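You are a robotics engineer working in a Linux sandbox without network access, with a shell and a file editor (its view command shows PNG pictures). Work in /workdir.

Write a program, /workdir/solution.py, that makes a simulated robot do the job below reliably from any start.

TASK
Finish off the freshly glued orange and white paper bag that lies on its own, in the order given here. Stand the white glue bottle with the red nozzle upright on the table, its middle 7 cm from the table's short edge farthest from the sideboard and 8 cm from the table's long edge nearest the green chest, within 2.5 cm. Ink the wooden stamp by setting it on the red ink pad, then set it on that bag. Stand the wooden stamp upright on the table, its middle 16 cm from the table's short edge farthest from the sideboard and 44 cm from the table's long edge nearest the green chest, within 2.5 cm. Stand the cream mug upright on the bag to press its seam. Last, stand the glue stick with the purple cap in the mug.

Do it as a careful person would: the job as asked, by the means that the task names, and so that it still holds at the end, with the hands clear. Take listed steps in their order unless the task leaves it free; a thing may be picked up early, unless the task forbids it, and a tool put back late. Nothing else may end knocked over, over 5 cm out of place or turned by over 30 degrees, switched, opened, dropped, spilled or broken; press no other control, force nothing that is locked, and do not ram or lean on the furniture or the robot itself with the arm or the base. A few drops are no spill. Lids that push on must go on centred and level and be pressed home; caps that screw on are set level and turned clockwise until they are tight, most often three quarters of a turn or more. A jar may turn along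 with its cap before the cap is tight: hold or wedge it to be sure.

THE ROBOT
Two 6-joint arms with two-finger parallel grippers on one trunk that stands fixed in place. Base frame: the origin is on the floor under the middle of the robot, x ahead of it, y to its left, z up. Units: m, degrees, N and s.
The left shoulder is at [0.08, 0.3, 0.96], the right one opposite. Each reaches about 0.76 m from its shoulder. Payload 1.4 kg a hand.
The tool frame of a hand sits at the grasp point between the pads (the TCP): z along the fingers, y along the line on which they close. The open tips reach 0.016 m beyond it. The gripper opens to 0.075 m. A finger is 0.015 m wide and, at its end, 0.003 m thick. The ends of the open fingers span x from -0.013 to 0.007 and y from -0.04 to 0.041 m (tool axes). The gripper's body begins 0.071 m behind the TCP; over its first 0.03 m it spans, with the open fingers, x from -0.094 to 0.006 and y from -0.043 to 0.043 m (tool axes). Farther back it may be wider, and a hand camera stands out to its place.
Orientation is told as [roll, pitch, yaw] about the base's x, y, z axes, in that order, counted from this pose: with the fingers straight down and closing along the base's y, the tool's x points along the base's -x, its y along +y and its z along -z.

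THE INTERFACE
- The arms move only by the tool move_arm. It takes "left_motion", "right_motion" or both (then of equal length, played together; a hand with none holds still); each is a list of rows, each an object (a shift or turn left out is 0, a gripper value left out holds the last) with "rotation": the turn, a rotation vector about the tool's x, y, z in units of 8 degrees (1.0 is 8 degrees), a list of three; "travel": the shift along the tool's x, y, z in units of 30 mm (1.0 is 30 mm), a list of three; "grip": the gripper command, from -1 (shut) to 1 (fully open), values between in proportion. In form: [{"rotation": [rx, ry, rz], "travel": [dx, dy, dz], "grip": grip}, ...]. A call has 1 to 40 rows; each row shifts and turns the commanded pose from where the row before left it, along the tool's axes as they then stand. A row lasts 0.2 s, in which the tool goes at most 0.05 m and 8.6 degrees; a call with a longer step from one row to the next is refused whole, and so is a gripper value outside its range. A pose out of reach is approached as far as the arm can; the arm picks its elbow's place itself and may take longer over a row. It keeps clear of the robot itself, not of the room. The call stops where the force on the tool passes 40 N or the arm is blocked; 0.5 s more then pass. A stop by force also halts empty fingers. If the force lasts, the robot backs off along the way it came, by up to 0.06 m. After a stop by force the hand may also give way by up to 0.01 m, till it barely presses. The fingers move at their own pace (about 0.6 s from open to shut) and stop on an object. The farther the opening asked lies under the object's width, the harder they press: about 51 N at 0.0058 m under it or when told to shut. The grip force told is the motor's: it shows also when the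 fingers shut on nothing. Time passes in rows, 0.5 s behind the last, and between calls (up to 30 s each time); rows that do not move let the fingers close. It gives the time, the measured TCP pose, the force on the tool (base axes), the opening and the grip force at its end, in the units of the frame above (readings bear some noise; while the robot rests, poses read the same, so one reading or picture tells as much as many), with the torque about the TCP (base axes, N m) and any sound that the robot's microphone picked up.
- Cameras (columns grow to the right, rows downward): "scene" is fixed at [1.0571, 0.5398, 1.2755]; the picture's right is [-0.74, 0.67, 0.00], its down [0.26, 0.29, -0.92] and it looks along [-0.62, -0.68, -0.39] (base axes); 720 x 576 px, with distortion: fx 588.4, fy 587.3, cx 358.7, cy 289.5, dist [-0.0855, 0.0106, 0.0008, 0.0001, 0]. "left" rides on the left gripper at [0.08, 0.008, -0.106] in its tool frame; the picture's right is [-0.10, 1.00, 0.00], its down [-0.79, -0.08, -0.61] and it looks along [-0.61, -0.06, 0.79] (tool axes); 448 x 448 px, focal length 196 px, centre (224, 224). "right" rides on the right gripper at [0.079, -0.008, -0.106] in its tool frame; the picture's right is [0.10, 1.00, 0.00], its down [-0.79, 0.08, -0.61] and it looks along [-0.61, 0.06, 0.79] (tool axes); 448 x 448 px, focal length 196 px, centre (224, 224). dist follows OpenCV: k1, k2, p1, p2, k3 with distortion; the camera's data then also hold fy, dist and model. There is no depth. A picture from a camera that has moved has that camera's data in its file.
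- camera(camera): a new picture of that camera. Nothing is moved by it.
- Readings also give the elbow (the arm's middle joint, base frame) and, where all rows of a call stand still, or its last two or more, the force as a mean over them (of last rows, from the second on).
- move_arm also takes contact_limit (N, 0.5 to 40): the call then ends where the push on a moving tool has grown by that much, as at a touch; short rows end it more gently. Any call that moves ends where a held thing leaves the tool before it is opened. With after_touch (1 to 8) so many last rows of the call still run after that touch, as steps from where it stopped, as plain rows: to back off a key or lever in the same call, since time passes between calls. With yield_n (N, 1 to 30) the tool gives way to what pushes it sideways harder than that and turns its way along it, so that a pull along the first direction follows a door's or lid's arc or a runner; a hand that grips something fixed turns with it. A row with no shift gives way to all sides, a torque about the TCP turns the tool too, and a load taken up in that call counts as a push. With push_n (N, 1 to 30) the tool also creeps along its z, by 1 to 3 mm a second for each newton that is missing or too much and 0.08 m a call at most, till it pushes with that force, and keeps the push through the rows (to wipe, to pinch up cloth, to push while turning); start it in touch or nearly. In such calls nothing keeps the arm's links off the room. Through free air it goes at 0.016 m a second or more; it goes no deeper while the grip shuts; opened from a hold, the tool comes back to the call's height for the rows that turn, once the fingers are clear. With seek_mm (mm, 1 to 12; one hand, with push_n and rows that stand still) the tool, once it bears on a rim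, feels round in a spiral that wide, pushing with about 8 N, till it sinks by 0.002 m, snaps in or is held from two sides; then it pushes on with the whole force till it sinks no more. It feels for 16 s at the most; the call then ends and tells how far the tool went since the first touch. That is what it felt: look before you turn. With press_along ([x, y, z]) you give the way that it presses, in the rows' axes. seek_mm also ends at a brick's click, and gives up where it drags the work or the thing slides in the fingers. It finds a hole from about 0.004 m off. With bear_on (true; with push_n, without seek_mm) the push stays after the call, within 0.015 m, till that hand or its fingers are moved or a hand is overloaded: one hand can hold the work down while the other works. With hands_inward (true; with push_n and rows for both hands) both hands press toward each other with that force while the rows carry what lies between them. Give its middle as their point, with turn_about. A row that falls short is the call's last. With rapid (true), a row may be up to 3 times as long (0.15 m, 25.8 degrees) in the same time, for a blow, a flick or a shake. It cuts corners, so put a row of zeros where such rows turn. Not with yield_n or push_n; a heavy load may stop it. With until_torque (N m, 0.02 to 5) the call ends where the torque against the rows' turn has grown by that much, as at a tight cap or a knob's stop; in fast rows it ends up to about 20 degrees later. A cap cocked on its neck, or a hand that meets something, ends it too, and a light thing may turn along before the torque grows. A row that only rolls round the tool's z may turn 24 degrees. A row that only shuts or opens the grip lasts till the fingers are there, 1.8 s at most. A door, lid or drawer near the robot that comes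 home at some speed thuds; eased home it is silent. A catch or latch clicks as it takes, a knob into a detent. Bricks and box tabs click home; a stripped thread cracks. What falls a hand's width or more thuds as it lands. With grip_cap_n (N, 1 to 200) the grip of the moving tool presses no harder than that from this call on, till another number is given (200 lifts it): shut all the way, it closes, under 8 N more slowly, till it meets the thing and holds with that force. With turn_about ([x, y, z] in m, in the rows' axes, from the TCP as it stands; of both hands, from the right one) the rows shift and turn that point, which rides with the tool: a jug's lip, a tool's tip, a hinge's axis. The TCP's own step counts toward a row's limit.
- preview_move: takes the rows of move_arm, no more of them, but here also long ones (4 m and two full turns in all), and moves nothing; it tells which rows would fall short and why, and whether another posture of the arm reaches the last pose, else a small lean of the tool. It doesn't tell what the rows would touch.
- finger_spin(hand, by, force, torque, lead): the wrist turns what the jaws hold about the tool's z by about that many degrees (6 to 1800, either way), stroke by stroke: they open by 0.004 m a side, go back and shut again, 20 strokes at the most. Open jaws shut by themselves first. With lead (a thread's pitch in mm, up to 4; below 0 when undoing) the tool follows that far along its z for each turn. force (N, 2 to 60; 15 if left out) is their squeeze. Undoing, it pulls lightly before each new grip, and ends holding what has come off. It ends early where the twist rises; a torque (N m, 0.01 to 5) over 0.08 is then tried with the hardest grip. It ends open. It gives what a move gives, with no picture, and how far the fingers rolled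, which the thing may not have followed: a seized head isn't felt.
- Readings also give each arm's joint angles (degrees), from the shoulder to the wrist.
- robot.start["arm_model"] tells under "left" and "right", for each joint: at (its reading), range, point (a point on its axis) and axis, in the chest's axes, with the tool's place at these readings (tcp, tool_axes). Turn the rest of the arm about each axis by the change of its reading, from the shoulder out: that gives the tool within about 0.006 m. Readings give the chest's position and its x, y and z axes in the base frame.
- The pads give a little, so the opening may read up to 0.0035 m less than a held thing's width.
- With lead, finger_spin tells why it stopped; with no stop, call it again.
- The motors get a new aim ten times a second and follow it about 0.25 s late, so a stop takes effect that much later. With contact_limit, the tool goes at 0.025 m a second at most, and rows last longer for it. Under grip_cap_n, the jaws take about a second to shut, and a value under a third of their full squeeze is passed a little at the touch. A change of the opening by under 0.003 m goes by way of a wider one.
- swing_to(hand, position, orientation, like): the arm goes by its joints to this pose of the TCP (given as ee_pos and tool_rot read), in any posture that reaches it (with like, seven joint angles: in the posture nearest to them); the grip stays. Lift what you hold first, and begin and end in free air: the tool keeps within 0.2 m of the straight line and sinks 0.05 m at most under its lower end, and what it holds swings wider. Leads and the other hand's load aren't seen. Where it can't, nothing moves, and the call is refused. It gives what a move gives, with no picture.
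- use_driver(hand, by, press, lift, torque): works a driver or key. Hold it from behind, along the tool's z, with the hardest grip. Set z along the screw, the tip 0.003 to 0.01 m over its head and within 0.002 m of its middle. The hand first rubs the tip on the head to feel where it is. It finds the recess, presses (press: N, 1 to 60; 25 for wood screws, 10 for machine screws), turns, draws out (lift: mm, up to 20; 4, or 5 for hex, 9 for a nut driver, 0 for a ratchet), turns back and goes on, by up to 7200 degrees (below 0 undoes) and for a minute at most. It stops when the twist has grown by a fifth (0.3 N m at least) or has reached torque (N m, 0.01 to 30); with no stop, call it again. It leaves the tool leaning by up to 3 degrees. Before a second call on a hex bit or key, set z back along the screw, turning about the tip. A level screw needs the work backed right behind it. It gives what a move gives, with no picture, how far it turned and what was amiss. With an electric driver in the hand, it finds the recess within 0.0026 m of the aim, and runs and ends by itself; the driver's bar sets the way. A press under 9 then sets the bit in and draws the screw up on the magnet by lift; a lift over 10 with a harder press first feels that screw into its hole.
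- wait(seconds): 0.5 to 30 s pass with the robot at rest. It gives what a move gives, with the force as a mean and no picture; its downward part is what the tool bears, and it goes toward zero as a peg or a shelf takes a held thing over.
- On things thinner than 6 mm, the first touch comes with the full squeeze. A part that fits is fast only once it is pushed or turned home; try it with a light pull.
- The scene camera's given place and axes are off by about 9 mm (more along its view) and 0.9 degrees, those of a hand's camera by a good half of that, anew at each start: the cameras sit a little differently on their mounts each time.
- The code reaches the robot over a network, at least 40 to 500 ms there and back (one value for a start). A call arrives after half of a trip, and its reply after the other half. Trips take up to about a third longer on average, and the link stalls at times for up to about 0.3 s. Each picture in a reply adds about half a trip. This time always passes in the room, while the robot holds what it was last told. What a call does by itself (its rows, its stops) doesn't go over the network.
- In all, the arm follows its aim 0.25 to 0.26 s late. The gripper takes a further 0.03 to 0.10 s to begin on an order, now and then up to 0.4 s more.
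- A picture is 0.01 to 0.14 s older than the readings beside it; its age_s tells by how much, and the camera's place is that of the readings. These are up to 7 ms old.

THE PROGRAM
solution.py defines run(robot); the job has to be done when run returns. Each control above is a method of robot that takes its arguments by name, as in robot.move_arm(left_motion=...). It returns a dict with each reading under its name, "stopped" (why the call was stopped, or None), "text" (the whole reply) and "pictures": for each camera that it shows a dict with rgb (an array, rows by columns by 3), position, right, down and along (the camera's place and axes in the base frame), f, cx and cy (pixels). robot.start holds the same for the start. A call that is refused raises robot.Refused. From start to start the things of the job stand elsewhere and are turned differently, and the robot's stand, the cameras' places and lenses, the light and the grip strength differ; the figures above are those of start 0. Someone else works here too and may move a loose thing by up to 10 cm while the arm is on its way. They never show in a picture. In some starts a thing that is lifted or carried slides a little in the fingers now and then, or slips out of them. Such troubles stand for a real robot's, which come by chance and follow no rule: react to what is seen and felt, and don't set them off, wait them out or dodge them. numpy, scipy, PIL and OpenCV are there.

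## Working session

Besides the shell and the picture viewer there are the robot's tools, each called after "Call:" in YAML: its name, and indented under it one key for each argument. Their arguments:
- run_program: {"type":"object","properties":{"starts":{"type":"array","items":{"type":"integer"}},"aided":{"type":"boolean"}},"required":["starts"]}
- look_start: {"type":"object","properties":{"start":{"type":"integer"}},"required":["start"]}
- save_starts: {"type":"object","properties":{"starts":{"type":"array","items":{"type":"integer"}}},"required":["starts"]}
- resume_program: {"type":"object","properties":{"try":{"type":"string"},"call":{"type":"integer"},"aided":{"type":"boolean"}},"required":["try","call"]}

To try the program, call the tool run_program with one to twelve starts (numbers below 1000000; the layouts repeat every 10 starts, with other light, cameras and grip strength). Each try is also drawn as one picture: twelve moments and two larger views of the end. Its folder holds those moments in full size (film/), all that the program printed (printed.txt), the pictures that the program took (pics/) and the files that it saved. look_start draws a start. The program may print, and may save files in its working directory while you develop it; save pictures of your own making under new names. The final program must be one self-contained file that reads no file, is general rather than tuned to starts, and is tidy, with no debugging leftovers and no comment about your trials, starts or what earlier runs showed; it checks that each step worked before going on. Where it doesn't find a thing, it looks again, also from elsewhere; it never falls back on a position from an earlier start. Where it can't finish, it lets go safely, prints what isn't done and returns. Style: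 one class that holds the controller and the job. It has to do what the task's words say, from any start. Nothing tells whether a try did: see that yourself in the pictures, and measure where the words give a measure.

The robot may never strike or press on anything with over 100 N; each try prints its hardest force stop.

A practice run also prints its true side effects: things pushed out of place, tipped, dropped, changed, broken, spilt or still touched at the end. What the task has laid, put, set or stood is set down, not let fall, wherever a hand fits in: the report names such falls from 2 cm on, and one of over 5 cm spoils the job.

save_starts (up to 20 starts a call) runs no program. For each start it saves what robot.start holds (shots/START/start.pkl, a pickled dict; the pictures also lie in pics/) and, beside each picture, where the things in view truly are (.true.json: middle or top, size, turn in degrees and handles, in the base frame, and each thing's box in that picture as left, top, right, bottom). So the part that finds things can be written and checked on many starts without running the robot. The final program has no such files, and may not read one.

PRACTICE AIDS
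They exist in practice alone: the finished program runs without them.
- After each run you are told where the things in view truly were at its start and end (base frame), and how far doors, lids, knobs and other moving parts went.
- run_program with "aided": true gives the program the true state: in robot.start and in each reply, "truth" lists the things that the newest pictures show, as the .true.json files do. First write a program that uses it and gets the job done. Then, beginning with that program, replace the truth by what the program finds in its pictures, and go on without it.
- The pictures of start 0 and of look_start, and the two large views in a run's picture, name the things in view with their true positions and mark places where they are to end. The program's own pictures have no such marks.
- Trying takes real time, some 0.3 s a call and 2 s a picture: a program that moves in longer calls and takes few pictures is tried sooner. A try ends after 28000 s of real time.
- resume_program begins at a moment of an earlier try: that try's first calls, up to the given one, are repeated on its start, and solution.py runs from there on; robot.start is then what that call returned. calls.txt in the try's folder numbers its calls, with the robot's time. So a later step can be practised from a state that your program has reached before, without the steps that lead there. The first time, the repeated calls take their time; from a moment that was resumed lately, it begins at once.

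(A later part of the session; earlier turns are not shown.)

```bash
cd /workdir/dev && cat p2.py
```

```text
    # ------------------------------------------------------------------ pictures

    def camera_pose(self, picture):
        left, _, right = np.linalg.svd(np.array([picture[key] for key in ("right", "down", "along")]).T)
        return self.pose(picture["position"], axes=left @ right)

    def make_view(self, name, picture):
        """A picture with its lens, the pose at which it was read and the pixels free of the robot."""
        arm = self.arms.get(name)
        view = Record(arm=arm, rgb=np.asarray(picture["rgb"]), read=self.camera_pose(picture), colours={},
                      focal=np.array([picture["f"], picture.get("fy", picture["f"])]),
                      centre=np.array([picture["cx"], picture["cy"]]),
                      distortion=np.array(picture.get("dist", np.zeros(5))), change=self.error[:6].copy())
        if arm:
            view.read = view.read @ np.linalg.inv(arm.given_mount)
            view.effects = self.error_effects(arm, view.read)
            view.change, view.opening = view.effects @ self.error[arm.errors], self.opening(arm)
        self.place_view(view)
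        robot = np.zeros(view.rgb.shape[:2], np.uint8)
        for other in self.arms.values():
            if other is arm:
                robot |= cv2.dilate(self.silhouette(view, self.gripper_parts(view.opening), view.origin),
                                    np.ones((7, 7) if self.matched else (21, 21)))
                continue
            centres, radii = self.arm_spheres(other, self.tool(other)[None], self.opening(other))
            for pixel, depth, radius in zip(*self.project(view, centres[0]), radii):
                if depth > 0.06:
                    cv2.circle(robot, np.int32(pixel).tolist(), int(view.focal[0] * (radius + 0.006) / depth), 1, -1)
        view.free = (1 - robot).astype(np.float32)
        for thing in self.things.values():
            if thing.pose is not None and not thing.flat:
                robot |= cv2.dilate(self.silhouette(view, thing.parts, thing.pose), np.ones((7, 7)))
        view.bare = 1 - robot
        return view

    def place_view(self, view):
        view.origin = self.displaced(view.read, view.change)
        view.pose = view.origin @ view.arm.mount if view.arm else view.origin

    def take_view(self, name):
        """A new picture; once the robot is calibrated, it refines the calibration too."""
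        view = self.make_view(name, self.robot.camera(camera=name)["pictures"][name])
        if not view.arm:
            self.scenes = self.scenes[:2] + [view]
        elif self.matched:
            for old in self.matched:
                old.colours = {}
            self.locate_view(view)
        return view

    @staticmethod
    def distort(view, flat):
        k1, k2, p1, p2, k3 = view.distortion
        x, y = flat[..., 0], flat[..., 1]
        r = np.minimum(x * x + y * y, 2)
        gain = 1 + r * (k1 + r * (k2 + r * k3))
        return np.stack([x * gain + 2 * p1 * x * y + p2 * (r + 2 * x * x),
                         y * gain + 2 * p2 * x * y + p1 * (r + 2 * y * y)], -1)

    def project(self, view, points):
        """Pixels and depths of points; points behind the camera land far outside the picture."""
        local = (points - view.pose[:3, 3].astype(points.dtype)) @ view.pose[:3, :3].astype(points.dtype)
        depth = local[..., 2]
        flat = np.where(depth[..., None] > 0.005, local[..., :2] / np.maximum(depth, 0.005)[..., None], 20)
        return (self.distort(view, flat) if view.distortion.any() else flat) * view.focal + view.centre, depth

    def on_table(self, view, pixels):
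        """Where the rays through pixels meet the table's plane."""
        flat = seen = (pixels - view.centre) / view.focal
        for _ in range(4 * view.distortion.any()):
            flat = flat + seen - self.distort(view, flat)
        rays = np.c_[flat, np.ones(len(flat))] @ view.pose[:3, :3].T
        return view.pose[:3, 3] + rays * (TABLE_TOP - view.pose[2, 3]) / rays[:, 2:]

    def plane_motion(self, view, points):
        """How points seen on the table's plane move as the view is displaced (n x 2 x 6)."""
        rays = points - view.pose[:3, 3]
        onto_plane = np.eye(3) - rays[:, :, None] * UP / rays[:, 2, None, None]
        return (onto_plane @ self.point_motion(points, view.origin[:3, 3]))[:, :2]

    def silhouette(self, view, parts, pose):
        mask = np.zeros(view.rgb.shape[:2], np.uint8)
        for part in parts:
            pixels, depth = self.project(view, self.apply(pose, part.corners))
            if (depth > 0.005).sum() > 2:
                corners = np.int32(np.clip(pixels[depth > 0.005] - 0.5, -2000, 2000) * 8)
                cv2.fillConvexPoly(mask, cv2.convexHull(corners), 1, shift=3)
        return mask

    # ------------------------------------------------------------------ calibration

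    def plan_view(self, view):
        """The picture laid on the table's plane: where cloth and other things are, and the check pattern."""
        pixels, depth = self.project(view, GRID)
        image = self.sample(self.blur(view.rgb, 0.6), pixels)
        footprint = depth ** 2 / (view.focal[0] * (view.pose[2, 3] - TABLE_TOP))
        seen = cv2.erode(np.uint8((self.sample(np.float32(view.bare), pixels) > 0.99) & (footprint < 0.009)), np.ones((3, 3))) > 0
        light = image.sum(-1) + 12
        redness, warmth = (image[..., 0] - image[..., 1]) / light, (image[..., 1] - image[..., 2]) / light
        plain = seen & (np.abs(warmth + 0.01) < 0.05) & (light < 480) & (np.abs(redness - 0.03) < 0.25)
        checked = (self.blur(plain & (redness < -0.025), 6) > 0.05) & (self.blur(plain & (redness > 0.05), 6) > 0.05)
        cloth = cv2.morphologyEx(np.uint8(plain & checked), cv2.MORPH_CLOSE, np.ones((3, 3))).astype(np.float32)
        other = seen & ~plain & (light > 90) & (cloth == 0)
        inner = cv2.erode(cloth, np.ones((3, 3)))

        def mean(values, sigma):
            return self.blur(values * inner, sigma) / (self.blur(inner, sigma) + 1e-4)

        pattern = []
        for values, sigma, weight in ((redness, 7, 1.0), (np.log(light), 3, 0.6)):
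            detail = mean(values, 1) - mean(values, sigma)
            pattern.append(weight * inner * np.clip(detail / np.sqrt(mean(detail ** 2, 7) + 2e-5), -2, 2))
        return Record(seen=seen, cloth=cloth, inner=inner, layout=cloth - other, pattern=np.stack(pattern, -1))

    def update_reference(self):
        plans = [self.plan_view(view) for view in self.scenes]
        count = sum(plan.inner for plan in plans)
        self.reference = Record(pattern=sum(plan.pattern for plan in plans) / np.maximum(count, 1)[..., None],
                                inner=np.minimum(count, 1), change=self.error[:6].copy(),
                                layout=np.clip(sum(plan.layout for plan in plans), -1, 1))

    def correlate(self, plan, reach, with_layout=False):
        """For patches of a plan view: how well each fits the reference at shifts of up to reach cells.

        The check repeats; the layout of cloth and other things tells which repeat is the right one.
        """
        half, reference = 10, self.reference
        size, span = (2 * half + 1,) * 2, half + reach
        cover = cv2.blur(plan.inner * cv2.blur(reference.inner, (reach, reach)), size)
        known = cv2.blur(np.abs(plan.layout * reference.layout), size)
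        own_energy, energy = (plan.pattern ** 2).sum(-1), (reference.pattern ** 2).sum(-1)
        points, fits = [], []
        for i, j in itertools.product(*(range(span, length - span, 12) for length in cover.shape)):
            if cover[i, j] < 0.35 and not (with_layout and known[i, j] > 0.5):
                continue
            patch = np.s_[i - half:i + half + 1, j - half:j + half + 1]
            window = np.s_[i - span:i + span + 1, j - span:j + span + 1]

            def slide(fixed, moving):
                return cv2.matchTemplate(fixed[window], moving[patch], cv2.TM_CCORR)

            fit = slide(reference.pattern, plan.pattern) / np.sqrt(
                (slide(energy, plan.inner) + 25) * (slide(reference.inner, own_energy) + 25))
            fits.append(fit + 0.7 * slide(reference.layout, plan.layout) / np.prod(size) if with_layout else fit)
            weight = plan.inner[patch] * reference.inner[patch] + 1e-3
            points.append((GRID[patch] * weight[..., None]).sum((0, 1), float) / weight.sum(dtype=float))
        return np.reshape(points, (-1, 3)), np.reshape(fits, (-1, 2 * reach + 1, 2 * reach + 1))

    def search_view(self, view):
        """Tries the displacements that the calibration still leaves open and takes the one that fits best."""
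        effects = np.zeros((6, len(self.error)))
        effects[:, view.arm.errors] = view.effects
        scene = self.scenes[0]
        ahead = self.on_table(view, view.centre * np.array([[0.5, 0.2], [1.5, 0.2], [1, 0.6]]))
        effects -= np.linalg.lstsq(self.plane_motion(view, ahead).reshape(6, 6),
                                   self.plane_motion(scene, ahead).reshape(6, 6), rcond=1e-2)[0] @ np.eye(6, len(self.error))
        root = np.linalg.cholesky(effects @ self.error_covariance @ effects.T + np.diag((1.5 * VIEW_SPREAD) ** 2))
        spread = np.linalg.norm(self.plane_motion(view, ahead) @ root, axis=2).mean()
        reach = int(np.clip(3 * spread / CELL, 7, 32))
        points, fits = self.correlate(self.plan_view(view), reach, with_layout=True)
        if len(points) < 8:
            return 0
        motion = self.plane_motion(view, points) @ root / CELL
        patches = np.arange(len(points))[:, None]

        def score(tries):
            cells = np.clip(np.rint(motion @ tries.T).astype(int) + reach, 0, 2 * reach)
            return fits[patches, cells[:, 0], cells[:, 1]].sum(0) - 0.2 * (tries ** 2).sum(1)

        tries = self.random.normal(size=(30 * reach ** 2, 6))
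        tries = tries[np.argsort(-score(tries))[:3 * reach]]
        step = np.linalg.cholesky(np.linalg.inv(np.einsum("kai,kaj->ij", motion, motion) / len(points) / 6 + 2 * np.eye(6)))
        for size in np.geomspace(0.8, 0.1, 10):
            near = tries[:, None] + size * self.random.normal(size=(len(tries), 40, 6)) @ step.T
            near[:, 0] = tries
            scores = score(near.reshape(-1, 6)).reshape(len(tries), -1)
            tries, scores = near[np.arange(len(tries)), scores.argmax(1)], scores.max(1)
        best = tries[scores.argmax()]
        rivals = np.linalg.norm(motion @ (tries - best).T, axis=1).mean(0) > 6
        view.change = view.change + root @ best
        self.place_view(view)
        return scores.max() - scores[rivals].max(initial=0)

    def match_view(self, view):
        """Pairs the view's pixels with the scene camera's where both show the same bit of cloth."""
        reach, own, theirs = 4, [], []
        for point, fit in zip(*self.correlate(self.plan_view(view), reach)):
            i, j = np.unravel_index(fit.argmax(), fit.shape)
            if fit[i, j] > 0.55 and 0 < min(i, j) and max(i, j) < 2 * reach:
                before, after = fit[[i - 1, i], [j, j - 1]], fit[[i + 1, i], [j, j + 1]]
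                peak = (i, j) + (after - before) / (4 * fit[i, j] - 2 * after - 2 * before + 1e-9)
                own.append(point)
                theirs.append(point + CELL * np.r_[peak - reach, 0])
        if len(own) < 8:
            return False
        scene = Record(**{**vars(self.scenes[0]), "change": self.reference.change})
        self.place_view(scene)
        view.pairs = self.project(view, np.array(own))[0], self.project(scene, np.array(theirs))[0]
        return True

    def adjust(self):
        """Fits the scene camera's, the arms' and each picture's errors to all pixel pairs."""
        count = len(self.error)
        for _ in range(5):
            normal, pull, views = np.diag(self.error_spread ** -2.0), -self.error / self.error_spread ** 2, []
            for view in self.matched:
                own, theirs = self.on_table(view, view.pairs[0]), self.on_table(self.scenes[0], view.pairs[1])
                rows = np.zeros((2 * len(own) + 6, 6 + count))
                rows[:-6, :6] = self.plane_motion(view, own).reshape(-1, 6)
                rows[:-6, 6:12] = -self.plane_motion(self.scenes[0], theirs).reshape(-1, 6)
                rows[-6:, :6], rows[-6:, 6 + view.arm.errors] = np.eye(6), -view.effects
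                gaps, residual = (theirs - own)[:, :2], view.change - view.effects @ self.error[view.arm.errors]
                trust = 1 / (1 + (gaps ** 2).sum(1) / (0.002 ** 2 + np.median((gaps ** 2).sum(1))))
                weights = np.r_[np.repeat(trust, 2) / 0.0015 ** 2, VIEW_SPREAD ** -2.0]
                block, side = rows.T @ (rows * weights[:, None]), rows.T @ (weights * np.r_[gaps.ravel(), -residual])
                inverse = np.linalg.inv(block[:6, :6])
                normal += block[6:, 6:] - block[6:, :6] @ inverse @ block[:6, 6:]
                pull += side[6:] - block[6:, :6] @ inverse @ side[:6]
                views.append((view, inverse @ side[:6], inverse @ block[:6, 6:]))
            self.error_covariance = np.linalg.inv(normal)
            step = self.error_covariance @ pull
            self.error += step
            for view, alone, coupling in views:
                view.change = view.change + alone - coupling @ step
            for view in self.scenes:
                view.change = self.error[:6].copy()
            for view in self.matched + self.scenes:
                self.place_view(view)
        if np.abs(self.error[:6] - self.reference.change).max() > 0.0005:
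            self.update_reference()

    def locate_view(self, view):
        """Adds a hand picture to the calibration, if its cloth can be matched beyond doubt."""
        arm = view.arm
        view.change = view.effects @ self.error[arm.errors]
        self.place_view(view)
        expected = view.change
        if self.search_view(view) > 1.5 and self.match_view(view):
            self.matched.append(view)
            self.adjust()
            arm.residual = view.read[:3, 3], view.change - view.effects @ self.error[arm.errors]
            return True
        view.change = expected
        self.place_view(view)
        return False

    def calibrate_mount(self, arm, views):
        """Finds how the camera sits on the hand from the open fingers' outlines."""
        fingers = Record(name="fingers", parts=self.gripper_parts(views[0].opening), middle=np.zeros(3))
        camera = self.pose(axes=arm.given_mount[:3, :3])
        fixed = [Record(**{**vars(view), "pose": camera, "free": np.ones_like(view.free)}) for view in views]
        pose, _ = self.fit(fingers, self.pose(-arm.given_mount[:3, 3]), fixed, [0.005] * 3 + [0.006] * 3,
                           reach=0.014, centre=np.zeros(3))
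        arm.mount = np.linalg.inv(pose) @ camera

    def calibrate(self, views):
        """Calibrates on the given hand pictures, beginning with the one that matches most clearly."""
        for arm in self.arms.values():
            self.calibrate_mount(arm, [view for view in views if view.arm is arm])
        self.update_reference()
        views, clarity = [view for view in views if all(view is not old for old in self.matched)], []
        for view in views:
            self.place_view(view)
            clarity.append(self.search_view(view))
        waiting = [views[i] for i in np.argsort(clarity)[::-1]]
        for _ in range(2):
            waiting = [view for view in waiting if not self.locate_view(view)]
        for view in self.matched:
            self.match_view(view)
        self.adjust()
        for view in waiting:
            view.change = view.effects @ self.error[view.arm.errors]
            self.place_view(view)
```

```bash
cd /workdir/dev && cat p3.py
```

```text
    # ------------------------------------------------------------------ finding things

    def colour(self, view, name):
        """How much each pixel looks like the named material (0 to 1); "shades" is for finding edges."""
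        if not view.colours:
            level = np.log(self.blur(view.rgb, 0.6) + 6)
            red, yellow = level[..., 0] - level[..., 1], level[..., 1] - level[..., 2]
            view.colours["shades"] = np.stack([level.max(-1), 2 * red, 2 * yellow], -1)
        if name not in view.colours:
            light, red, yellow = np.moveaxis(view.colours["shades"] / (1, 2, 2), -1, 0)

            def band(values, low, high, soft=0.06):
                return np.clip(np.minimum(values - low, high - values) / soft + 0.5, 0, 1)

            def white():
                pale = np.maximum(band(yellow, 0.09, 0.7) * band(light, 3.6, 9, 0.3), band(light, 4.95, 9, 0.25))
                return band(red, -0.1, 0.17) * band(yellow, -0.08, 0.7) * pale

            view.colours[name] = {
                "white": white,
                "pale": lambda: band(red, -0.12, 0.16) * band(yellow, -0.17, 0.5) * band(light, 3.6, 9, 0.6),
                "cream": lambda: band(red, -0.03, 0.19) * band(yellow, 0.085, 0.46) * band(light, 3.5, 9, 0.3),
                "wood": lambda: band(red, 0.2, 0.55) * band(yellow, 0.27, 0.75),
                "purple": lambda: band(red, 0.08, 0.65) * band(yellow, -1, -0.2, 0.1),
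                "red": lambda: band(red, 0.65, 9, 0.2) * band(yellow, -0.25, 0.4),
                "ink": lambda: band(red, 0.4, 1.1, 0.1) * band(yellow, -0.1, 0.22),
                "paper": lambda: np.maximum(white(), band(red, 0.05, 0.75) * band(yellow, 0.2, 9)),
                "steel": lambda: band(red, -0.08, 0.3) * band(yellow, -0.08, 0.36) * band(light, 0, 4.7, 0.6),
            }[name]().astype(np.float32)
        return view.colours[name]

    def unhidden(self, view, thing, pose):
        """The view's free pixels, less those where other known things stand in front of this one."""
        free, eye = view.free, view.pose[:3, 3]
        if thing.name in self.things:
            distance = np.linalg.norm(self.apply(pose, thing.middle)[0] - eye)
            for other in self.things.values():
                if other is thing or other.pose is None or other.flat:
                    continue
                inside = other.name == "mug" and np.linalg.norm(pose[:3, 3] - other.pose[:3, 3]) < 0.035
                holding = thing.name == "mug" and np.linalg.norm(pose[:3, 3] - other.pose[:3, 3]) < 0.035
                nearer = np.linalg.norm(self.apply(other.pose, other.middle)[0] - eye) < distance
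                if thing.flat or inside or (nearer and not holding):
                    cover = cv2.dilate(self.silhouette(view, other.parts, other.pose), np.ones((3, 3)))
                    if inside and not thing.flat:
                        cover &= 1 - self.silhouette(view, [Record(corners=other.parts[0].rings[4])], other.pose)
                    free = free * (1 - cover)
        return free

    def outline(self, view, thing, pose, free):
        """Points on the thing's visible outline: in space, in the picture, outward normals and colours."""
        mask, found = self.silhouette(view, thing.parts, pose).astype(np.float32), []
        for part in thing.parts:
            corners = self.apply(pose, part.corners)
            pixels, depth = self.project(view, corners)
            if part.colour is None or depth.min() < 0.01:
                continue
            hull = cv2.convexHull(pixels.astype(np.float32), returnPoints=False)[:, 0]
            sides = pixels[np.roll(hull, -1)] - pixels[hull]
            lengths = np.linalg.norm(sides, axis=1) + 1e-9
            marks = np.arange(0.5, lengths.sum(), max(2.5, lengths.sum() / 150))
            side = np.searchsorted(np.cumsum(lengths), marks)
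            share = ((np.cumsum(lengths)[side] - marks) / lengths[side])[:, None]
            points = share * corners[hull[side]] + (1 - share) * corners[np.roll(hull, -1)[side]]
            normals = sides[side, ::-1] * (1, -1) / lengths[side, None]
            pixels = self.project(view, points)[0]
            if len(points):
                beside = pixels[:, None] + normals[:, None] * np.array([[2.0], [-2.0]])
                keep = (self.sample(mask, beside)[:, 0] < 0.5) & (self.sample(free, beside).min(1) > 0.9)
                if keep.any():
                    found.append((points[keep], pixels[keep], normals[keep], part.colour))
        return found

    def edge_profiles(self, view, pixels, normals, colour, reach):
        """At half-pixel steps along each normal: how much the picture looks like the rim of that material."""
        steps = np.arange(-reach - 4, reach + 4.1, 0.5)
        places = pixels[:, None] + normals[:, None] * steps[:, None]
        inside = self.sample(np.ones_like(view.free), places) > 0.99
        along = normals[:, None, ::-1] * (1, -1)
        shades = sum(self.sample(self.colour(view, "shades"), places + k * along) for k in (-1, 0, 1)) / 3
        member = cv2.blur(self.sample(self.colour(view, colour), places), (5, 1))
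        change = np.linalg.norm(shades[:, 9:-7] - shades[:, 7:-9], axis=-1) * inside[:, 11:-5] * inside[:, 5:-11]
        return steps[8:-8], change / (change + 0.15) * (0.1 + member[:, 3:-13]) * (1 - 0.5 * member[:, 13:-3]), change

    def fit(self, thing, pose, views, spread, reach=0.008, centre=None):
        """Moves the thing's outline onto the edges in the views; spread tells how far it may have to go."""
        start, spread = pose, np.array(spread)
        frees = [self.unhidden(view, thing, pose) for view in views]
        for distance in np.geomspace(reach, 0.0015, 6):
            rows, gaps, weights = [], [], []
            for view, free in zip(views, frees):
                for points, pixels, normals, colour in self.outline(view, thing, pose, free):
                    depth = self.project(view, points)[1]
                    span = int(np.clip(distance * view.focal[0] / np.median(depth), 2, 24))
                    steps, profiles, change = self.edge_profiles(view, pixels, normals, colour, span)
                    best = np.clip((profiles * np.exp(-0.5 * (steps / span) ** 2)).argmax(1), 2, len(steps) - 3)
                    around = best[:, None] + np.arange(-2, 3)
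                    sharp = np.take_along_axis(change, around, 1) ** 3 + 1e-12
                    gaps.append((steps[around] * sharp).sum(1) / sharp.sum(1))
                    slope = np.stack([((self.project(view, points + 1e-4 * axis)[0] - pixels) * normals).sum(1)
                                      for axis in np.eye(3)], 1) / 1e-4
                    rows.append((slope[:, None] @ self.point_motion(points, pose[:3, 3] if centre is None else centre))[:, 0])
                    weights.append((profiles[np.arange(len(best)), best] ** 2, np.full(len(best), 0.6 + 0.2 * span)))
            if not rows:
                return start, None
            rows, gaps = np.concatenate(rows), np.concatenate(gaps)
            weights, tolerance = np.concatenate(weights, 1)
            moved, step = self.difference(pose, start), np.zeros(6)
            for widening in (3, 2, 1, 1, 1):
                trust = weights / (1 + ((gaps - rows @ step) / (widening * tolerance)) ** 2) ** 2 / tolerance ** 2
                step = np.linalg.solve(rows.T @ (rows * trust[:, None]) + np.diag(spread ** -2.0),
                                       rows.T @ (trust * gaps) - moved / spread ** 2)
            pose = self.displaced(pose, step)
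        return pose, self.agreement(thing, pose, views, frees)

    def agreement(self, thing, pose, views, frees):
        """How well the thing at this pose agrees with the views (0 to 1); None if too little of it shows."""
        rims, matches = [], {}
        for view, free in zip(views, frees):
            edges = [self.edge_profiles(view, pixels, normals, colour, 1)[1].max(1)
                     for _, pixels, normals, colour in self.outline(view, thing, pose, free)]
            if sum(map(len, edges)) < 12:
                continue
            edges = np.concatenate(edges)
            rims.append((np.clip(edges / 0.35, 0, 1).mean(), np.sqrt(len(edges))))
            whole = self.silhouette(view, thing.parts, pose)
            for colour in {part.colour for part in thing.parts} - {None}:
                own = [part for part in thing.parts if part.colour == colour]
                rest = [part for part in thing.parts if part.colour != colour]
                area = (whole - self.silhouette(view, rest, pose) if own[0] is thing.parts[0]
                        else self.silhouette(view, own, pose)) * free
                if area.sum() > 8:
                    match = (area * self.colour(view, colour)).sum() / area.sum()
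                    matches.setdefault(colour, []).append((match, np.sqrt(area.sum())))
        if not matches:
            return None

        def mean(pairs):
            return np.average([value for value, _ in pairs], weights=[weight for _, weight in pairs])

        return mean(rims) * np.prod([mean(pairs) for pairs in matches.values()]) ** (1 / len(matches))

    def colour_votes(self, views, colour, points):
        """For points (n x m x 3): the share of the views in which each has that colour."""
        votes, seen = 0, 0.3
        for view in views:
            pixels = self.project(view, points.astype(np.float32))[0]
            free = self.sample(view.free, pixels)
            votes, seen = votes + free * self.sample(self.colour(view, colour), pixels), seen + free
        return votes / seen

    def colour_score(self, thing, poses, views):
        """How well the thing's colours agree with the views in each pose, and stop at its sides."""
        score = np.prod([self.colour_votes(views, colour, self.apply(poses, points)).mean(1)
                         for colour, points in thing.probes.items()], 0) ** (1 / len(thing.probes))
        return score * (1 - (1 if thing.flat else 0.5) * self.surrounded(thing, poses, views))

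    def surrounded(self, thing, poses, views):
        """How much of the thing's own colour lies all round it in each pose."""
        return self.colour_votes(views, thing.parts[0].colour, self.apply(poses, thing.surround)).mean(1)

    def ground(self, points):
        """The height of the table, or of the pad or the bag, under these points."""
        heights = np.full(points.shape[:-1], TABLE_TOP)
        for thing in self.things.values():
            if thing.flat and thing.pose is not None:
                local = self.apply(np.linalg.inv(thing.pose), points)
                heights[(np.abs(local[..., :2]) < thing.surface.max(0)[:2]).all(-1)] = thing.pose[2, 3]
        return heights

    def candidates(self, thing, views, near=None):
        """The resting poses in which the thing's colours agree best with the views."""
        places = GRID[::3, ::3].astype(float)
        if not thing.flat:
            places[..., 2] = self.ground(places)
        allowed = self.on_cloth[::3, ::3].copy()
        if near is not None:
            allowed &= np.linalg.norm(places[..., :2] - near[:2], axis=-1) < (0.11 if thing.flat else 0.2)
        girth = np.ptp(thing.parts[-1].corners if len(thing.probes) > 1 else thing.surface, axis=0)[:2].min()
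        beside = max(0.005, girth / 7) * np.array(list(itertools.product(range(-2, 3), range(-2, 3), [0])))

        def best_tries(rest, spots, turns, count):
            turned = self.pose(turn=turns[:, None] * UP) @ rest
            turned = self.shifted(turned, -self.apply(turned, thing.key)[:, 0] * (1, 1, 0))
            tries = (self.pose(spots.reshape(-1, 1, 3)) @ turned).reshape(-1, 4, 4)
            scores, middles = self.colour_score(thing, tries, views), self.apply(tries, thing.middle)[:, 0]
            for _ in range(count):
                best = scores.argmax()
                yield scores[best], tries[best], spots.reshape(-1, 3)[best // len(turns)], turns[best % len(turns)]
                scores[np.linalg.norm(middles - middles[best], axis=1) < max(0.02, girth / 2)] = 0

        found, turns = [], np.radians(np.arange(0, 180 if thing.flat else 360, 12))
        for rest in thing.rests:
            votes = self.colour_votes(views, thing.parts[-1].colour, places + self.apply(rest, thing.key)[0, 2] * UP)
            votes = self.blur(votes, girth / (12 * CELL)) - 0.7 * self.blur(votes, girth / (3 * CELL))
            peaks = allowed & (votes == cv2.dilate(votes, np.ones((5, 5)))) & (votes > 0.02)
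            if peaks.any():
                spots = places[peaks][np.argsort(-votes[peaks])[:14], None] + beside
                for _, _, spot, turn in best_tries(rest, spots, turns, 4):
                    found += best_tries(rest, spot + 0.4 * beside, turn + np.radians([-8, -4, 0, 4, 8]), 1)
        found.sort(key=lambda entry: -entry[0])
        return [pose for score, pose, _, _ in found[:5] if score > 0.6 * found[0][0]]

    def guesses(self, thing):
        """Where a thing that was seen before may well be: under its last place, and the stick also in the mug."""
        if thing.pose is None or thing.flat:
            return [] if thing.pose is None else [thing.pose]
        points = self.apply(thing.pose, thing.surface)
        poses = [self.shifted(thing.pose, (self.ground(points) - points[:, 2]).max() * UP)]
        mug = self.things["mug"].pose
        if thing.name == "glue stick" and np.linalg.norm((mug - thing.pose)[:2, 3]) < 0.15:
            floor = mug @ self.pose(MUG_FLOOR * UP)
            leaning = self.pose((-0.024, 0, 0.006), (0, 0.5, 0))
            poses += [floor, *(floor @ self.pose(turn=np.radians(np.arange(0, 360, 45))[:, None] * UP) @ leaning)]
        return poses

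    def fit_resting(self, thing, pose, views, reach=0.008):
        """Fits a thing that rests on the table or on something flat; one that lies may also lie askew."""
        return self.fit(thing, pose, views, [0.01, 0.01, 0.0007, 0.003, 0.003, 0.3] if pose[2, 2] > 0.99
                        else [0.01, 0.01, 0.002, 0.03, 0.03, 0.2], reach)

    def may_rest(self, thing, pose):
        return -0.004 < self.apply(pose, thing.surface)[:, 2].min() - TABLE_TOP < CLUTTER_HEIGHT

    def find_handle(self, mug, pose, views):
        """The mug turned so that its handle lies on the most edges."""
        handle = Record(parts=[Record(colour=None, corners=mug.parts[0].corners)] + mug.parts[1:])
        frees = [self.unhidden(view, mug, pose) for view in views]

        def evidence(turned):
            return sum((np.clip(self.edge_profiles(view, pixels, normals, colour, 2)[1].max(1), 0, 0.5) - 0.22).sum()
                       for view, free in zip(views, frees)
                       for _, pixels, normals, colour in self.outline(view, handle, turned, free))

        return max(pose @ self.pose(turn=np.radians(np.arange(0, 360, 9))[:, None] * UP), key=evidence)

    def search(self, thing, views, near=None):
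        """The pose that agrees best with the views, and how well."""
        starts = self.candidates(thing, views, near) + self.guesses(thing)
        fits = [self.fit_resting(thing, pose, views) for pose in starts]
        if thing.flat:
            fits = [fit for fit in fits if self.surrounded(thing, fit[0][None], views) < 0.4]
        elif thing.pose is not None and len(views) > 1:  # it may have come to rest on top of other things
            loose = [self.fit(thing, pose, views, [0.01] * 3 + [0.15] * 3, 0.012) for pose in starts]
            fits += [(pose, 0.9 * quality) for pose, quality in loose if quality and self.may_rest(thing, pose)]
        pose, quality = max(fits, key=lambda fit: fit[1] or 0, default=(None, 0))
        if quality and thing.name == "mug":
            pose, quality = self.fit_resting(thing, self.find_handle(thing, pose, views), views, 0.004)
        return pose, quality or 0

    # ------------------------------------------------------------------ the table

    def map_cloth(self, views):
        """Notes where bare cloth was seen, and the region that it spans."""
        self.cloth = np.max([self.plan_view(view).inner for view in views], 0) > 0
        solid = cv2.morphologyEx(np.uint8(self.cloth), cv2.MORPH_OPEN, np.ones((9, 9)))
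        if not solid.any():
            raise RuntimeError("I do not see the table")
        bounds = cv2.fillConvexPoly(solid, cv2.convexHull(cv2.findNonZero(solid)), 1)
        self.on_cloth = cv2.dilate(bounds, np.ones((21, 21))) > 0

    def find_table(self, views, work):
        """The table's corner by the work: x along the short edge, y along the long edge by the chest.

        The cloth hangs down, so an edge is only taken from cameras that look at it from above the table.
        None if the views do not show both edges.
        """
        plans = [self.plan_view(view) for view in views]
        cells = [(GRID[plan.layout > 0][::3, :2], GRID[plan.seen & (plan.layout <= 0)][::3, :2]) for plan in plans]

        def edge(direction):
            inward = np.array([np.cos(direction), np.sin(direction)])
            bins = work[:2] @ inward + np.arange(-0.5, 0, 0.001)
            cloth, bare = np.zeros((2, len(bins) - 1))
            for view, (inside, outside) in zip(views, cells):
                visible = bins[1:] < view.pose[:2, 3] @ inward - 0.005
                for total, points in ((cloth, inside), (bare, outside)):
                    close = np.linalg.norm(points - work[:2], axis=1) < 0.5
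                    total += visible * np.histogram(points[close] @ inward, bins)[0]
            window = np.ones(8)
            within = np.convolve(cloth, window)[7:]
            beyond = np.convolve(cloth, window)[:-7]
            score = np.minimum(within - 2 * beyond, np.convolve(bare, window)[:-7]) - 0.3 * (np.cumsum(cloth) - beyond)
            return score.max(), bins[score.argmax()], inward

        def corner(direction):
            return np.sqrt(max(edge(direction)[0], 0) * max(edge(direction + np.pi / 2)[0], 0))

        direction = max(np.radians(np.arange(-135, 135, 3)), key=corner)
        for step in (0.5, 0.1):
            direction = max(direction + np.radians(np.arange(-5, 6) * step), key=corner)
        edges = edge(direction), edge(direction + np.pi / 2)
        if min(score for score, _, _ in edges) < 40:
            return None
        place = sum((offset - EDGE_ROUNDING) * inward for _, offset, inward in edges)
        return self.pose(np.r_[place, TABLE_TOP], direction * UP)

    def map_clutter(self):
        """Takes whatever covers the cloth, apart from the job's things, to be a low obstacle."""
        covered = self.on_cloth & (self.apply(np.linalg.inv(self.table), GRID)[..., :2] > 0.02).all(-1) & ~self.cloth
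        for thing in self.things.values():
            cells = (self.apply(thing.pose, thing.surface) - GRID[0, 0])[:, 1::-1] / CELL
            footprint = cv2.fillConvexPoly(np.zeros(covered.shape, np.uint8), cv2.convexHull(np.int32(cells)), 1)
            beneath = cv2.dilate(footprint, np.ones((11, 11))) > 0
            covered &= ~beneath
            if not thing.flat:
                self.cloth |= footprint > 0
        covered = cv2.morphologyEx(np.uint8(covered), cv2.MORPH_OPEN, np.ones((9, 9)))
        inner = cv2.erode(covered, np.ones((7, 7)))[::3, ::3] > 0
        self.clutter = np.concatenate([GRID[::3, ::3][inner] + height * UP for height in (0.008, CLUTTER_HEIGHT)])
```

```bash
cd /workdir/dev && cat p4.py
```

```text
    # ------------------------------------------------------------------ planning

    def line(self, start, end, step=0.012, turn=0.1):
        """Evenly spaced poses after start, up to end."""
        change = self.difference(end, start)
        count = int(max(np.linalg.norm(change[:3]) / step, np.linalg.norm(change[3:]) / turn)) + 1
        shares = np.arange(1, count + 1)[:, None] / count
        turns = self.pose(turn=shares * change[3:])[:, :3, :3]
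        return self.pose(start[:3, 3] + shares * change[:3], axes=turns @ start[:3, :3])

    def swing(self, arm, start, end):
        """The poses after start, up to end, through which the tool goes if all joints turn evenly."""
        first, last = self.solve(arm, np.array([start, end]))[0]
        count = int(np.abs(last - first).max() / 0.05) + 2
        return np.concatenate([self.chain(arm, np.linspace(first, last, count + 1)[1:-1])[2], [end]])

    def obstacles(self, *spared):
        """A search tree of points on all that stands on the table, except the spared things."""
        points = [self.apply(thing.pose, thing.surface) for thing in self.things.values()
                  if thing.pose is not None and not thing.held and thing.name not in spared]
        return cKDTree(np.concatenate(points + [self.clutter, BEAM]))

    @staticmethod
    def distance(tree, points):
        return np.minimum(tree.query(points, distance_upper_bound=0.09)[0], 0.09)

    def clearance(self, arm, poses, opening, obstacles, thing=None, places=None):
        """How far hand and forearm keep from the table, the beam, the obstacles and the thing at its places."""
        centres, radii = self.arm_spheres(arm, poses, opening)
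        beam = np.linalg.norm(centres - np.clip(centres, *BEAM), axis=-1)
        gaps = np.minimum(np.minimum(centres[..., 2] - TABLE_TOP, beam), self.distance(obstacles, centres))
        if thing:
            gaps = np.minimum(gaps, self.distance(thing.tree, self.apply(np.linalg.inv(places), centres)))
        return (gaps - radii).min(-1)

    def risk(self, arm, poses, clearance, least_slack=0.035):
        """The cost of tool poses that come near an obstacle or the arm's limits; infinite if they touch."""
        slack = self.solve(arm, poses)[1]
        cost = 2.5 * np.exp(-np.maximum(clearance, 0) / 0.005) + 2 * np.exp(-np.maximum(slack, 0) / 0.1)
        return np.where((clearance > 0) & (slack > least_slack), cost, np.inf)

    def access(self, arm, poses, opening, obstacles, thing, places):
        """For tool poses at a thing: the cost of getting the open hand in or out, and the shift that frees it."""
        cost, shifts = np.full(len(poses), np.inf), np.zeros((len(poses), 3))
        places = np.broadcast_to(places, poses.shape)

        def risk(chosen, shift):
            tools = self.shifted(poses[chosen], shift)
            return self.risk(arm, tools, self.clearance(arm, tools, opening, obstacles, thing, places[chosen]))

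        chosen = np.flatnonzero(self.solve(arm, poses)[1] > 0.035)
        if not len(chosen):
            return cost, shifts
        inmost = risk(chosen, 0)
        chosen, inmost = chosen[np.isfinite(inmost)], inmost[np.isfinite(inmost)]
        for upward in (0.3, 0, 1, 9):
            if not len(chosen):
                break
            way = upward * UP - poses[chosen, :3, 2]
            way *= STANDOFF / np.linalg.norm(way, axis=1, keepdims=True)
            worst = np.max([inmost] + [risk(chosen, share * way) for share in (0.15, 0.35, 0.6, 1)], 0)
            total = (inmost + worst) / 2
            better = total < cost[chosen] - 0.05
            cost[chosen[better]], shifts[chosen[better]] = total[better], way[better]
            chosen, inmost = chosen[cost[chosen] > inmost + 0.1], inmost[cost[chosen] > inmost + 0.1]
        return cost, shifts

    def grasps(self, thing, hold):
        """Tool poses in the thing's frame that pinch it at this hold with level jaws, and their costs."""
        up = thing.pose[2, :3]
        first = np.arctan2(up[1], up[0]) if hold.step < np.pi / 2 and up[2] < 0.9 else hold.first
        azimuth, lean, back = (grid.ravel() for grid in np.meshgrid(
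            first + np.arange(0, 2 * np.pi - 0.01, hold.step), np.radians(hold.leans), hold.backs))
        jaws = np.c_[-np.sin(azimuth), np.cos(azimuth), 0 * azimuth]
        fingers = np.sin(lean)[:, None] * np.cross(jaws, UP) - np.cos(lean)[:, None] * UP
        points = hold.height * UP + hold.radius * jaws - back[:, None] * fingers
        grasps = np.concatenate([self.pose(points, axes=np.stack([np.cross(side, fingers), side, fingers], -1))
                                 for side in (jaws, -jaws)[:1 + (hold.radius > 0)]])
        grasps = grasps @ self.pose((-PAD_MIDDLE, 0, 0))
        costs = np.resize(hold.cost + 40 * back + 0.8 * np.minimum(lean ** 2, 1), len(grasps))
        usable = (np.abs(grasps[:, :3, 1] @ up) < 0.22) & (grasps[:, :3, 2] @ up < -0.3)
        return grasps[usable], costs[usable]

    def picks(self, thing):
        """The ways to pick the thing up where it is, cheapest first."""
        obstacles, found = self.obstacles(thing.name), []
        for hold in thing.holds:
            grasps, costs = self.grasps(thing, hold)
            tools = thing.pose @ grasps
            for failed in self.failed_grasps:
                costs = costs + 0.5 * np.exp(-(((tools - failed) / (0.3, 0.3, 0.3, 0.02)) ** 2).sum((1, 2)))
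            for arm in self.arms.values():
                access, shifts = self.access(arm, tools, hold.opening, obstacles, thing, thing.pose)
                found += [Record(thing=thing, arm=arm, hold=hold, grasp=grasps[i], tool=tools[i], shift=shifts[i],
                                 cost=costs[i] + access[i], aside=None) for i in np.flatnonzero(np.isfinite(access))]
        return sorted(found, key=lambda pick: pick.cost)

    def load_clearance(self, thing, places, obstacles):
        """How far the thing at these places keeps from the obstacles."""
        points = thing.surface[::len(thing.surface) // 300 + 1]
        return self.distance(obstacles, self.apply(places, points)).min(-1) - 0.003

    def placings(self, thing, arm, hold, grasp, start, goal):
        """The ways to set the thing down with this grasp, cheapest first; it is picked up at start."""
        tools = goal.poses @ grasp
        costs, shifts = self.access(arm, tools, hold.width + goal.release, goal.obstacles, thing, goal.poses)
        joints = self.solve(arm, tools)[0] - self.solve(arm, start @ grasp)[0]
        costs += goal.costs + 0.08 * np.linalg.norm(joints, axis=1) + 0.5 * (1 + tools[:, 2, 2])
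        return [Record(pose=goal.poses[i], shift=shifts[i], cost=costs[i], release=goal.release)
                for i in np.argsort(costs) if np.isfinite(costs[i])]

    def route(self, arm, start, end, opening, thing=None, grasp=None):
        """A free path of tool poses from start to end, kept low if it carries a thing; None if there is none."""
        obstacles, best = self.obstacles(*[thing.name] if thing else []), (np.inf, None)
        across = np.cross(UP, end[:3, 3] - start[:3, 3])
        across /= np.linalg.norm(across) + 1e-9
        for rise, aside in itertools.product((0, 0.03, 0.07, 0.12), (0, 0.05, -0.05, 0.11, -0.11)):
            detour = 8 * rise + 3 * abs(aside)
            for by_joints in (False, True):
                if detour + 0.2 * by_joints >= best[0]:
                    continue
                stops = [start, self.shifted(start, rise * UP), self.shifted(end, rise * UP), end]
                across_path = self.swing(arm, *stops[1:3]) if by_joints else self.line(*stops[1:3])
                bulge = np.sin(np.linspace(0, np.pi, len(across_path) + 1)[1:, None]) * aside * across
                path = np.concatenate([self.line(*stops[:2]), self.shifted(across_path, bulge), self.line(*stops[2:])])
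                angles = self.solve(arm, np.concatenate([[start], path]))[0]
                if np.abs(np.diff(angles, axis=0)).max() > 0.35:
                    continue
                gaps = self.clearance(arm, path, opening, obstacles)
                if thing:
                    places = path @ np.linalg.inv(grasp)
                    lowest = self.apply(places, thing.surface[::7])[..., 2].min(-1)
                    gaps = np.min([gaps, self.load_clearance(thing, places, obstacles), lowest - TABLE_TOP], 0)
                ends = np.minimum(*(np.linalg.norm(path[:, :3, 3] - pose[:3, 3], axis=1) for pose in (start, end)))
                risks = self.risk(arm, path, gaps * np.interp(ends, (0.02, 0.06), (0.6, 0.3)), -0.01)
                cost = detour + 0.2 * by_joints + risks[ends > 0.005].max(initial=0)
                if cost < best[0]:
                    best = cost, path
        return best[1]

    def carry_route(self, thing, arm, grasp, start, end, goal):
        """The path from the tool pose start to the pose over the thing's place end."""
        return self.route(arm, start, self.shifted(end @ grasp, goal.hover * UP), thing.holds[0].width, thing, grasp)

    def plan(self, thing, goal):
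        """The cheapest pick that lets the same hand set the thing on the goal, or None."""
        options = []
        for pick in self.picks(thing) if len(goal.poses) else []:
            if len(options) >= 5 and pick.cost + 0.4 > sorted(option[0] for option in options)[0]:
                break
            options += [(pick.cost + placing.cost, pick, placing)
                        for placing in self.placings(thing, pick.arm, pick.hold, pick.grasp, thing.pose, goal)[:2]]
        for cost, pick, placing in sorted(options, key=lambda option: option[0])[:40]:
            lifted = self.shifted(pick.tool, LIFT * UP)
            if self.carry_route(thing, pick.arm, pick.grasp, lifted, placing.pose, goal) is not None:
                pick.cost, pick.placing = cost, placing
                return pick
        return None

    def make_goal(self, thing, point, turns=None, costs=0, support=None, rest=0, looks=(0.02,), release=0.03):
        """Poses that rest the thing with its middle over point, in each of the turns about the vertical.

        looks are the heights at which the thing is held for a look, release is how far the jaws open at the end.
        There are no poses while the support is missing.
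        """
        turns = np.radians(np.arange(0, 360, 15)) if turns is None else turns
        poses = self.pose(turn=turns[:, None] * UP) @ thing.rests[rest]
        if rest:
            poses = self.shifted(poses, -self.apply(poses, thing.middle)[:, 0] * (1, 1, 0))
        poses = self.shifted(poses, point)
        inward = self.apply(np.linalg.inv(self.table) @ poses, thing.parts[0].corners)[..., :2].min((1, 2))
        room = np.minimum(self.load_clearance(thing, poses, self.obstacles(thing.name, support)), inward - 0.012)
        usable = (room > 0.001) & (support is None or not self.things[support].missing)
        return Record(poses=poses[usable], costs=(costs + 2 * np.exp(-np.abs(room) / 0.008))[usable], point=point,
                      looks=looks, hover=max(LIFT, *looks), release=release, obstacles=self.obstacles(thing.name))

    def free_spots(self, thing):
        """Points of bare cloth with room for the thing, the roomiest and handiest first."""
        spots = GRID[::5, ::5].astype(float)
        on_table = self.apply(np.linalg.inv(self.table), spots)[..., :2]
        room = cv2.distanceTransform(np.uint8(self.cloth), cv2.DIST_L2, 5)[::5, ::5] * CELL
        room = np.min([room, self.distance(self.obstacles(thing.name), spots + 0.02 * UP), on_table.min(-1) - 0.01], 0)
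        for name, place in (("glue bottle", BOTTLE_PLACE), ("stamp", STAMP_PLACE)):
            if name != thing.name:
                room = np.minimum(room, np.linalg.norm(on_table - place, axis=-1) - 0.06)
        reach = np.min([np.linalg.norm(spots[..., :2] - arm.base[:2], axis=-1) for arm in self.arms.values()], 0)
        away = np.linalg.norm(spots - self.things["bag"].pose[:3, 3], axis=-1)
        room[away > 0.36] = 0  # farther from the work stand tall things
        merit = np.minimum(room, 0.05) - 0.15 * np.abs(reach - 0.4) - 0.05 * away
        chosen = []
        for spot in spots[room > 0.025][np.argsort(-merit[room > 0.025])]:
            if len(chosen) < 7 and all(np.linalg.norm(spot - other) > 0.05 for other in chosen):
                chosen.append(spot)
        return chosen

    def suppose(self, thing, pose, planner):
        """What the planner gives if the thing is at pose, or is not there at all."""
        actual, thing.pose = thing.pose, pose
        result, thing.pose = planner(), actual
        return result

    def plan_aside(self, thing, onward):
        """A pick that takes the thing to bare cloth, so that the onward planner then finds a way; or None."""
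        if not self.picks(thing):
            return None
        lying = int(np.argmax([abs(rest[2, :3] @ thing.pose[2, :3]) for rest in thing.rests]))
        for rest, spot in itertools.product(sorted({0, lying}), self.free_spots(thing)):
            for turns in np.radians(np.arange(0, 360, 15)).reshape(6 if rest else 1, -1):
                aim = partial(self.make_goal, thing, spot, turns, rest=rest)
                pick = self.plan(thing, aim())
                if pick and self.suppose(thing, pick.placing.pose, onward):
                    pick.aside = aim
                    return pick
        return None

    def plan_next(self, thing, aim):
        """The next pick on the way to the goal: straight there, by way of bare cloth, or of what is in the way."""
        def direct():
            return self.plan(thing, aim())

        def anyhow():
            return direct() or self.plan_aside(thing, direct)

        pick = anyhow()
        others = [other for other in self.things.values() if other is not thing and not (other.flat or other.placed)]
        for other in sorted(others, key=lambda other: np.linalg.norm(other.pose[:3, 3] - thing.pose[:3, 3])):
            if not pick and self.suppose(other, None, anyhow):
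                pick = self.plan_aside(other, anyhow)
        return pick

    def viewpoint(self, arm, target, eye):
        """A reachable tool pose, high over the table, whose camera sees target from near eye; and its cost."""
        eyes = eye + 0.03 * self.random.normal(size=(1500, 3))
        sight = (target - eyes) / np.linalg.norm(target - eyes, axis=1, keepdims=True)
        right = np.cross(sight, self.random.normal(size=eyes.shape))
        right /= np.linalg.norm(right, axis=1, keepdims=True)
        cameras = self.pose(eyes, axes=np.stack([right, np.cross(sight, right), sight], -1))
        tools = cameras @ self.pose(turn=(-0.33, 0, 0)) @ np.linalg.inv(arm.mount)
        angles, slack = self.solve(arm, tools)
        cost = 12 * np.linalg.norm(eyes - eye, axis=1) + 0.25 * np.abs(angles[:, 5]) + 0.5 * (1 + tools[:, 2, 2])
        cost[(slack < 0.15) | (tools[:, 2, 3] < TABLE_TOP + 0.17)] = np.inf
        return tools[cost.argmin()], cost.min()
```

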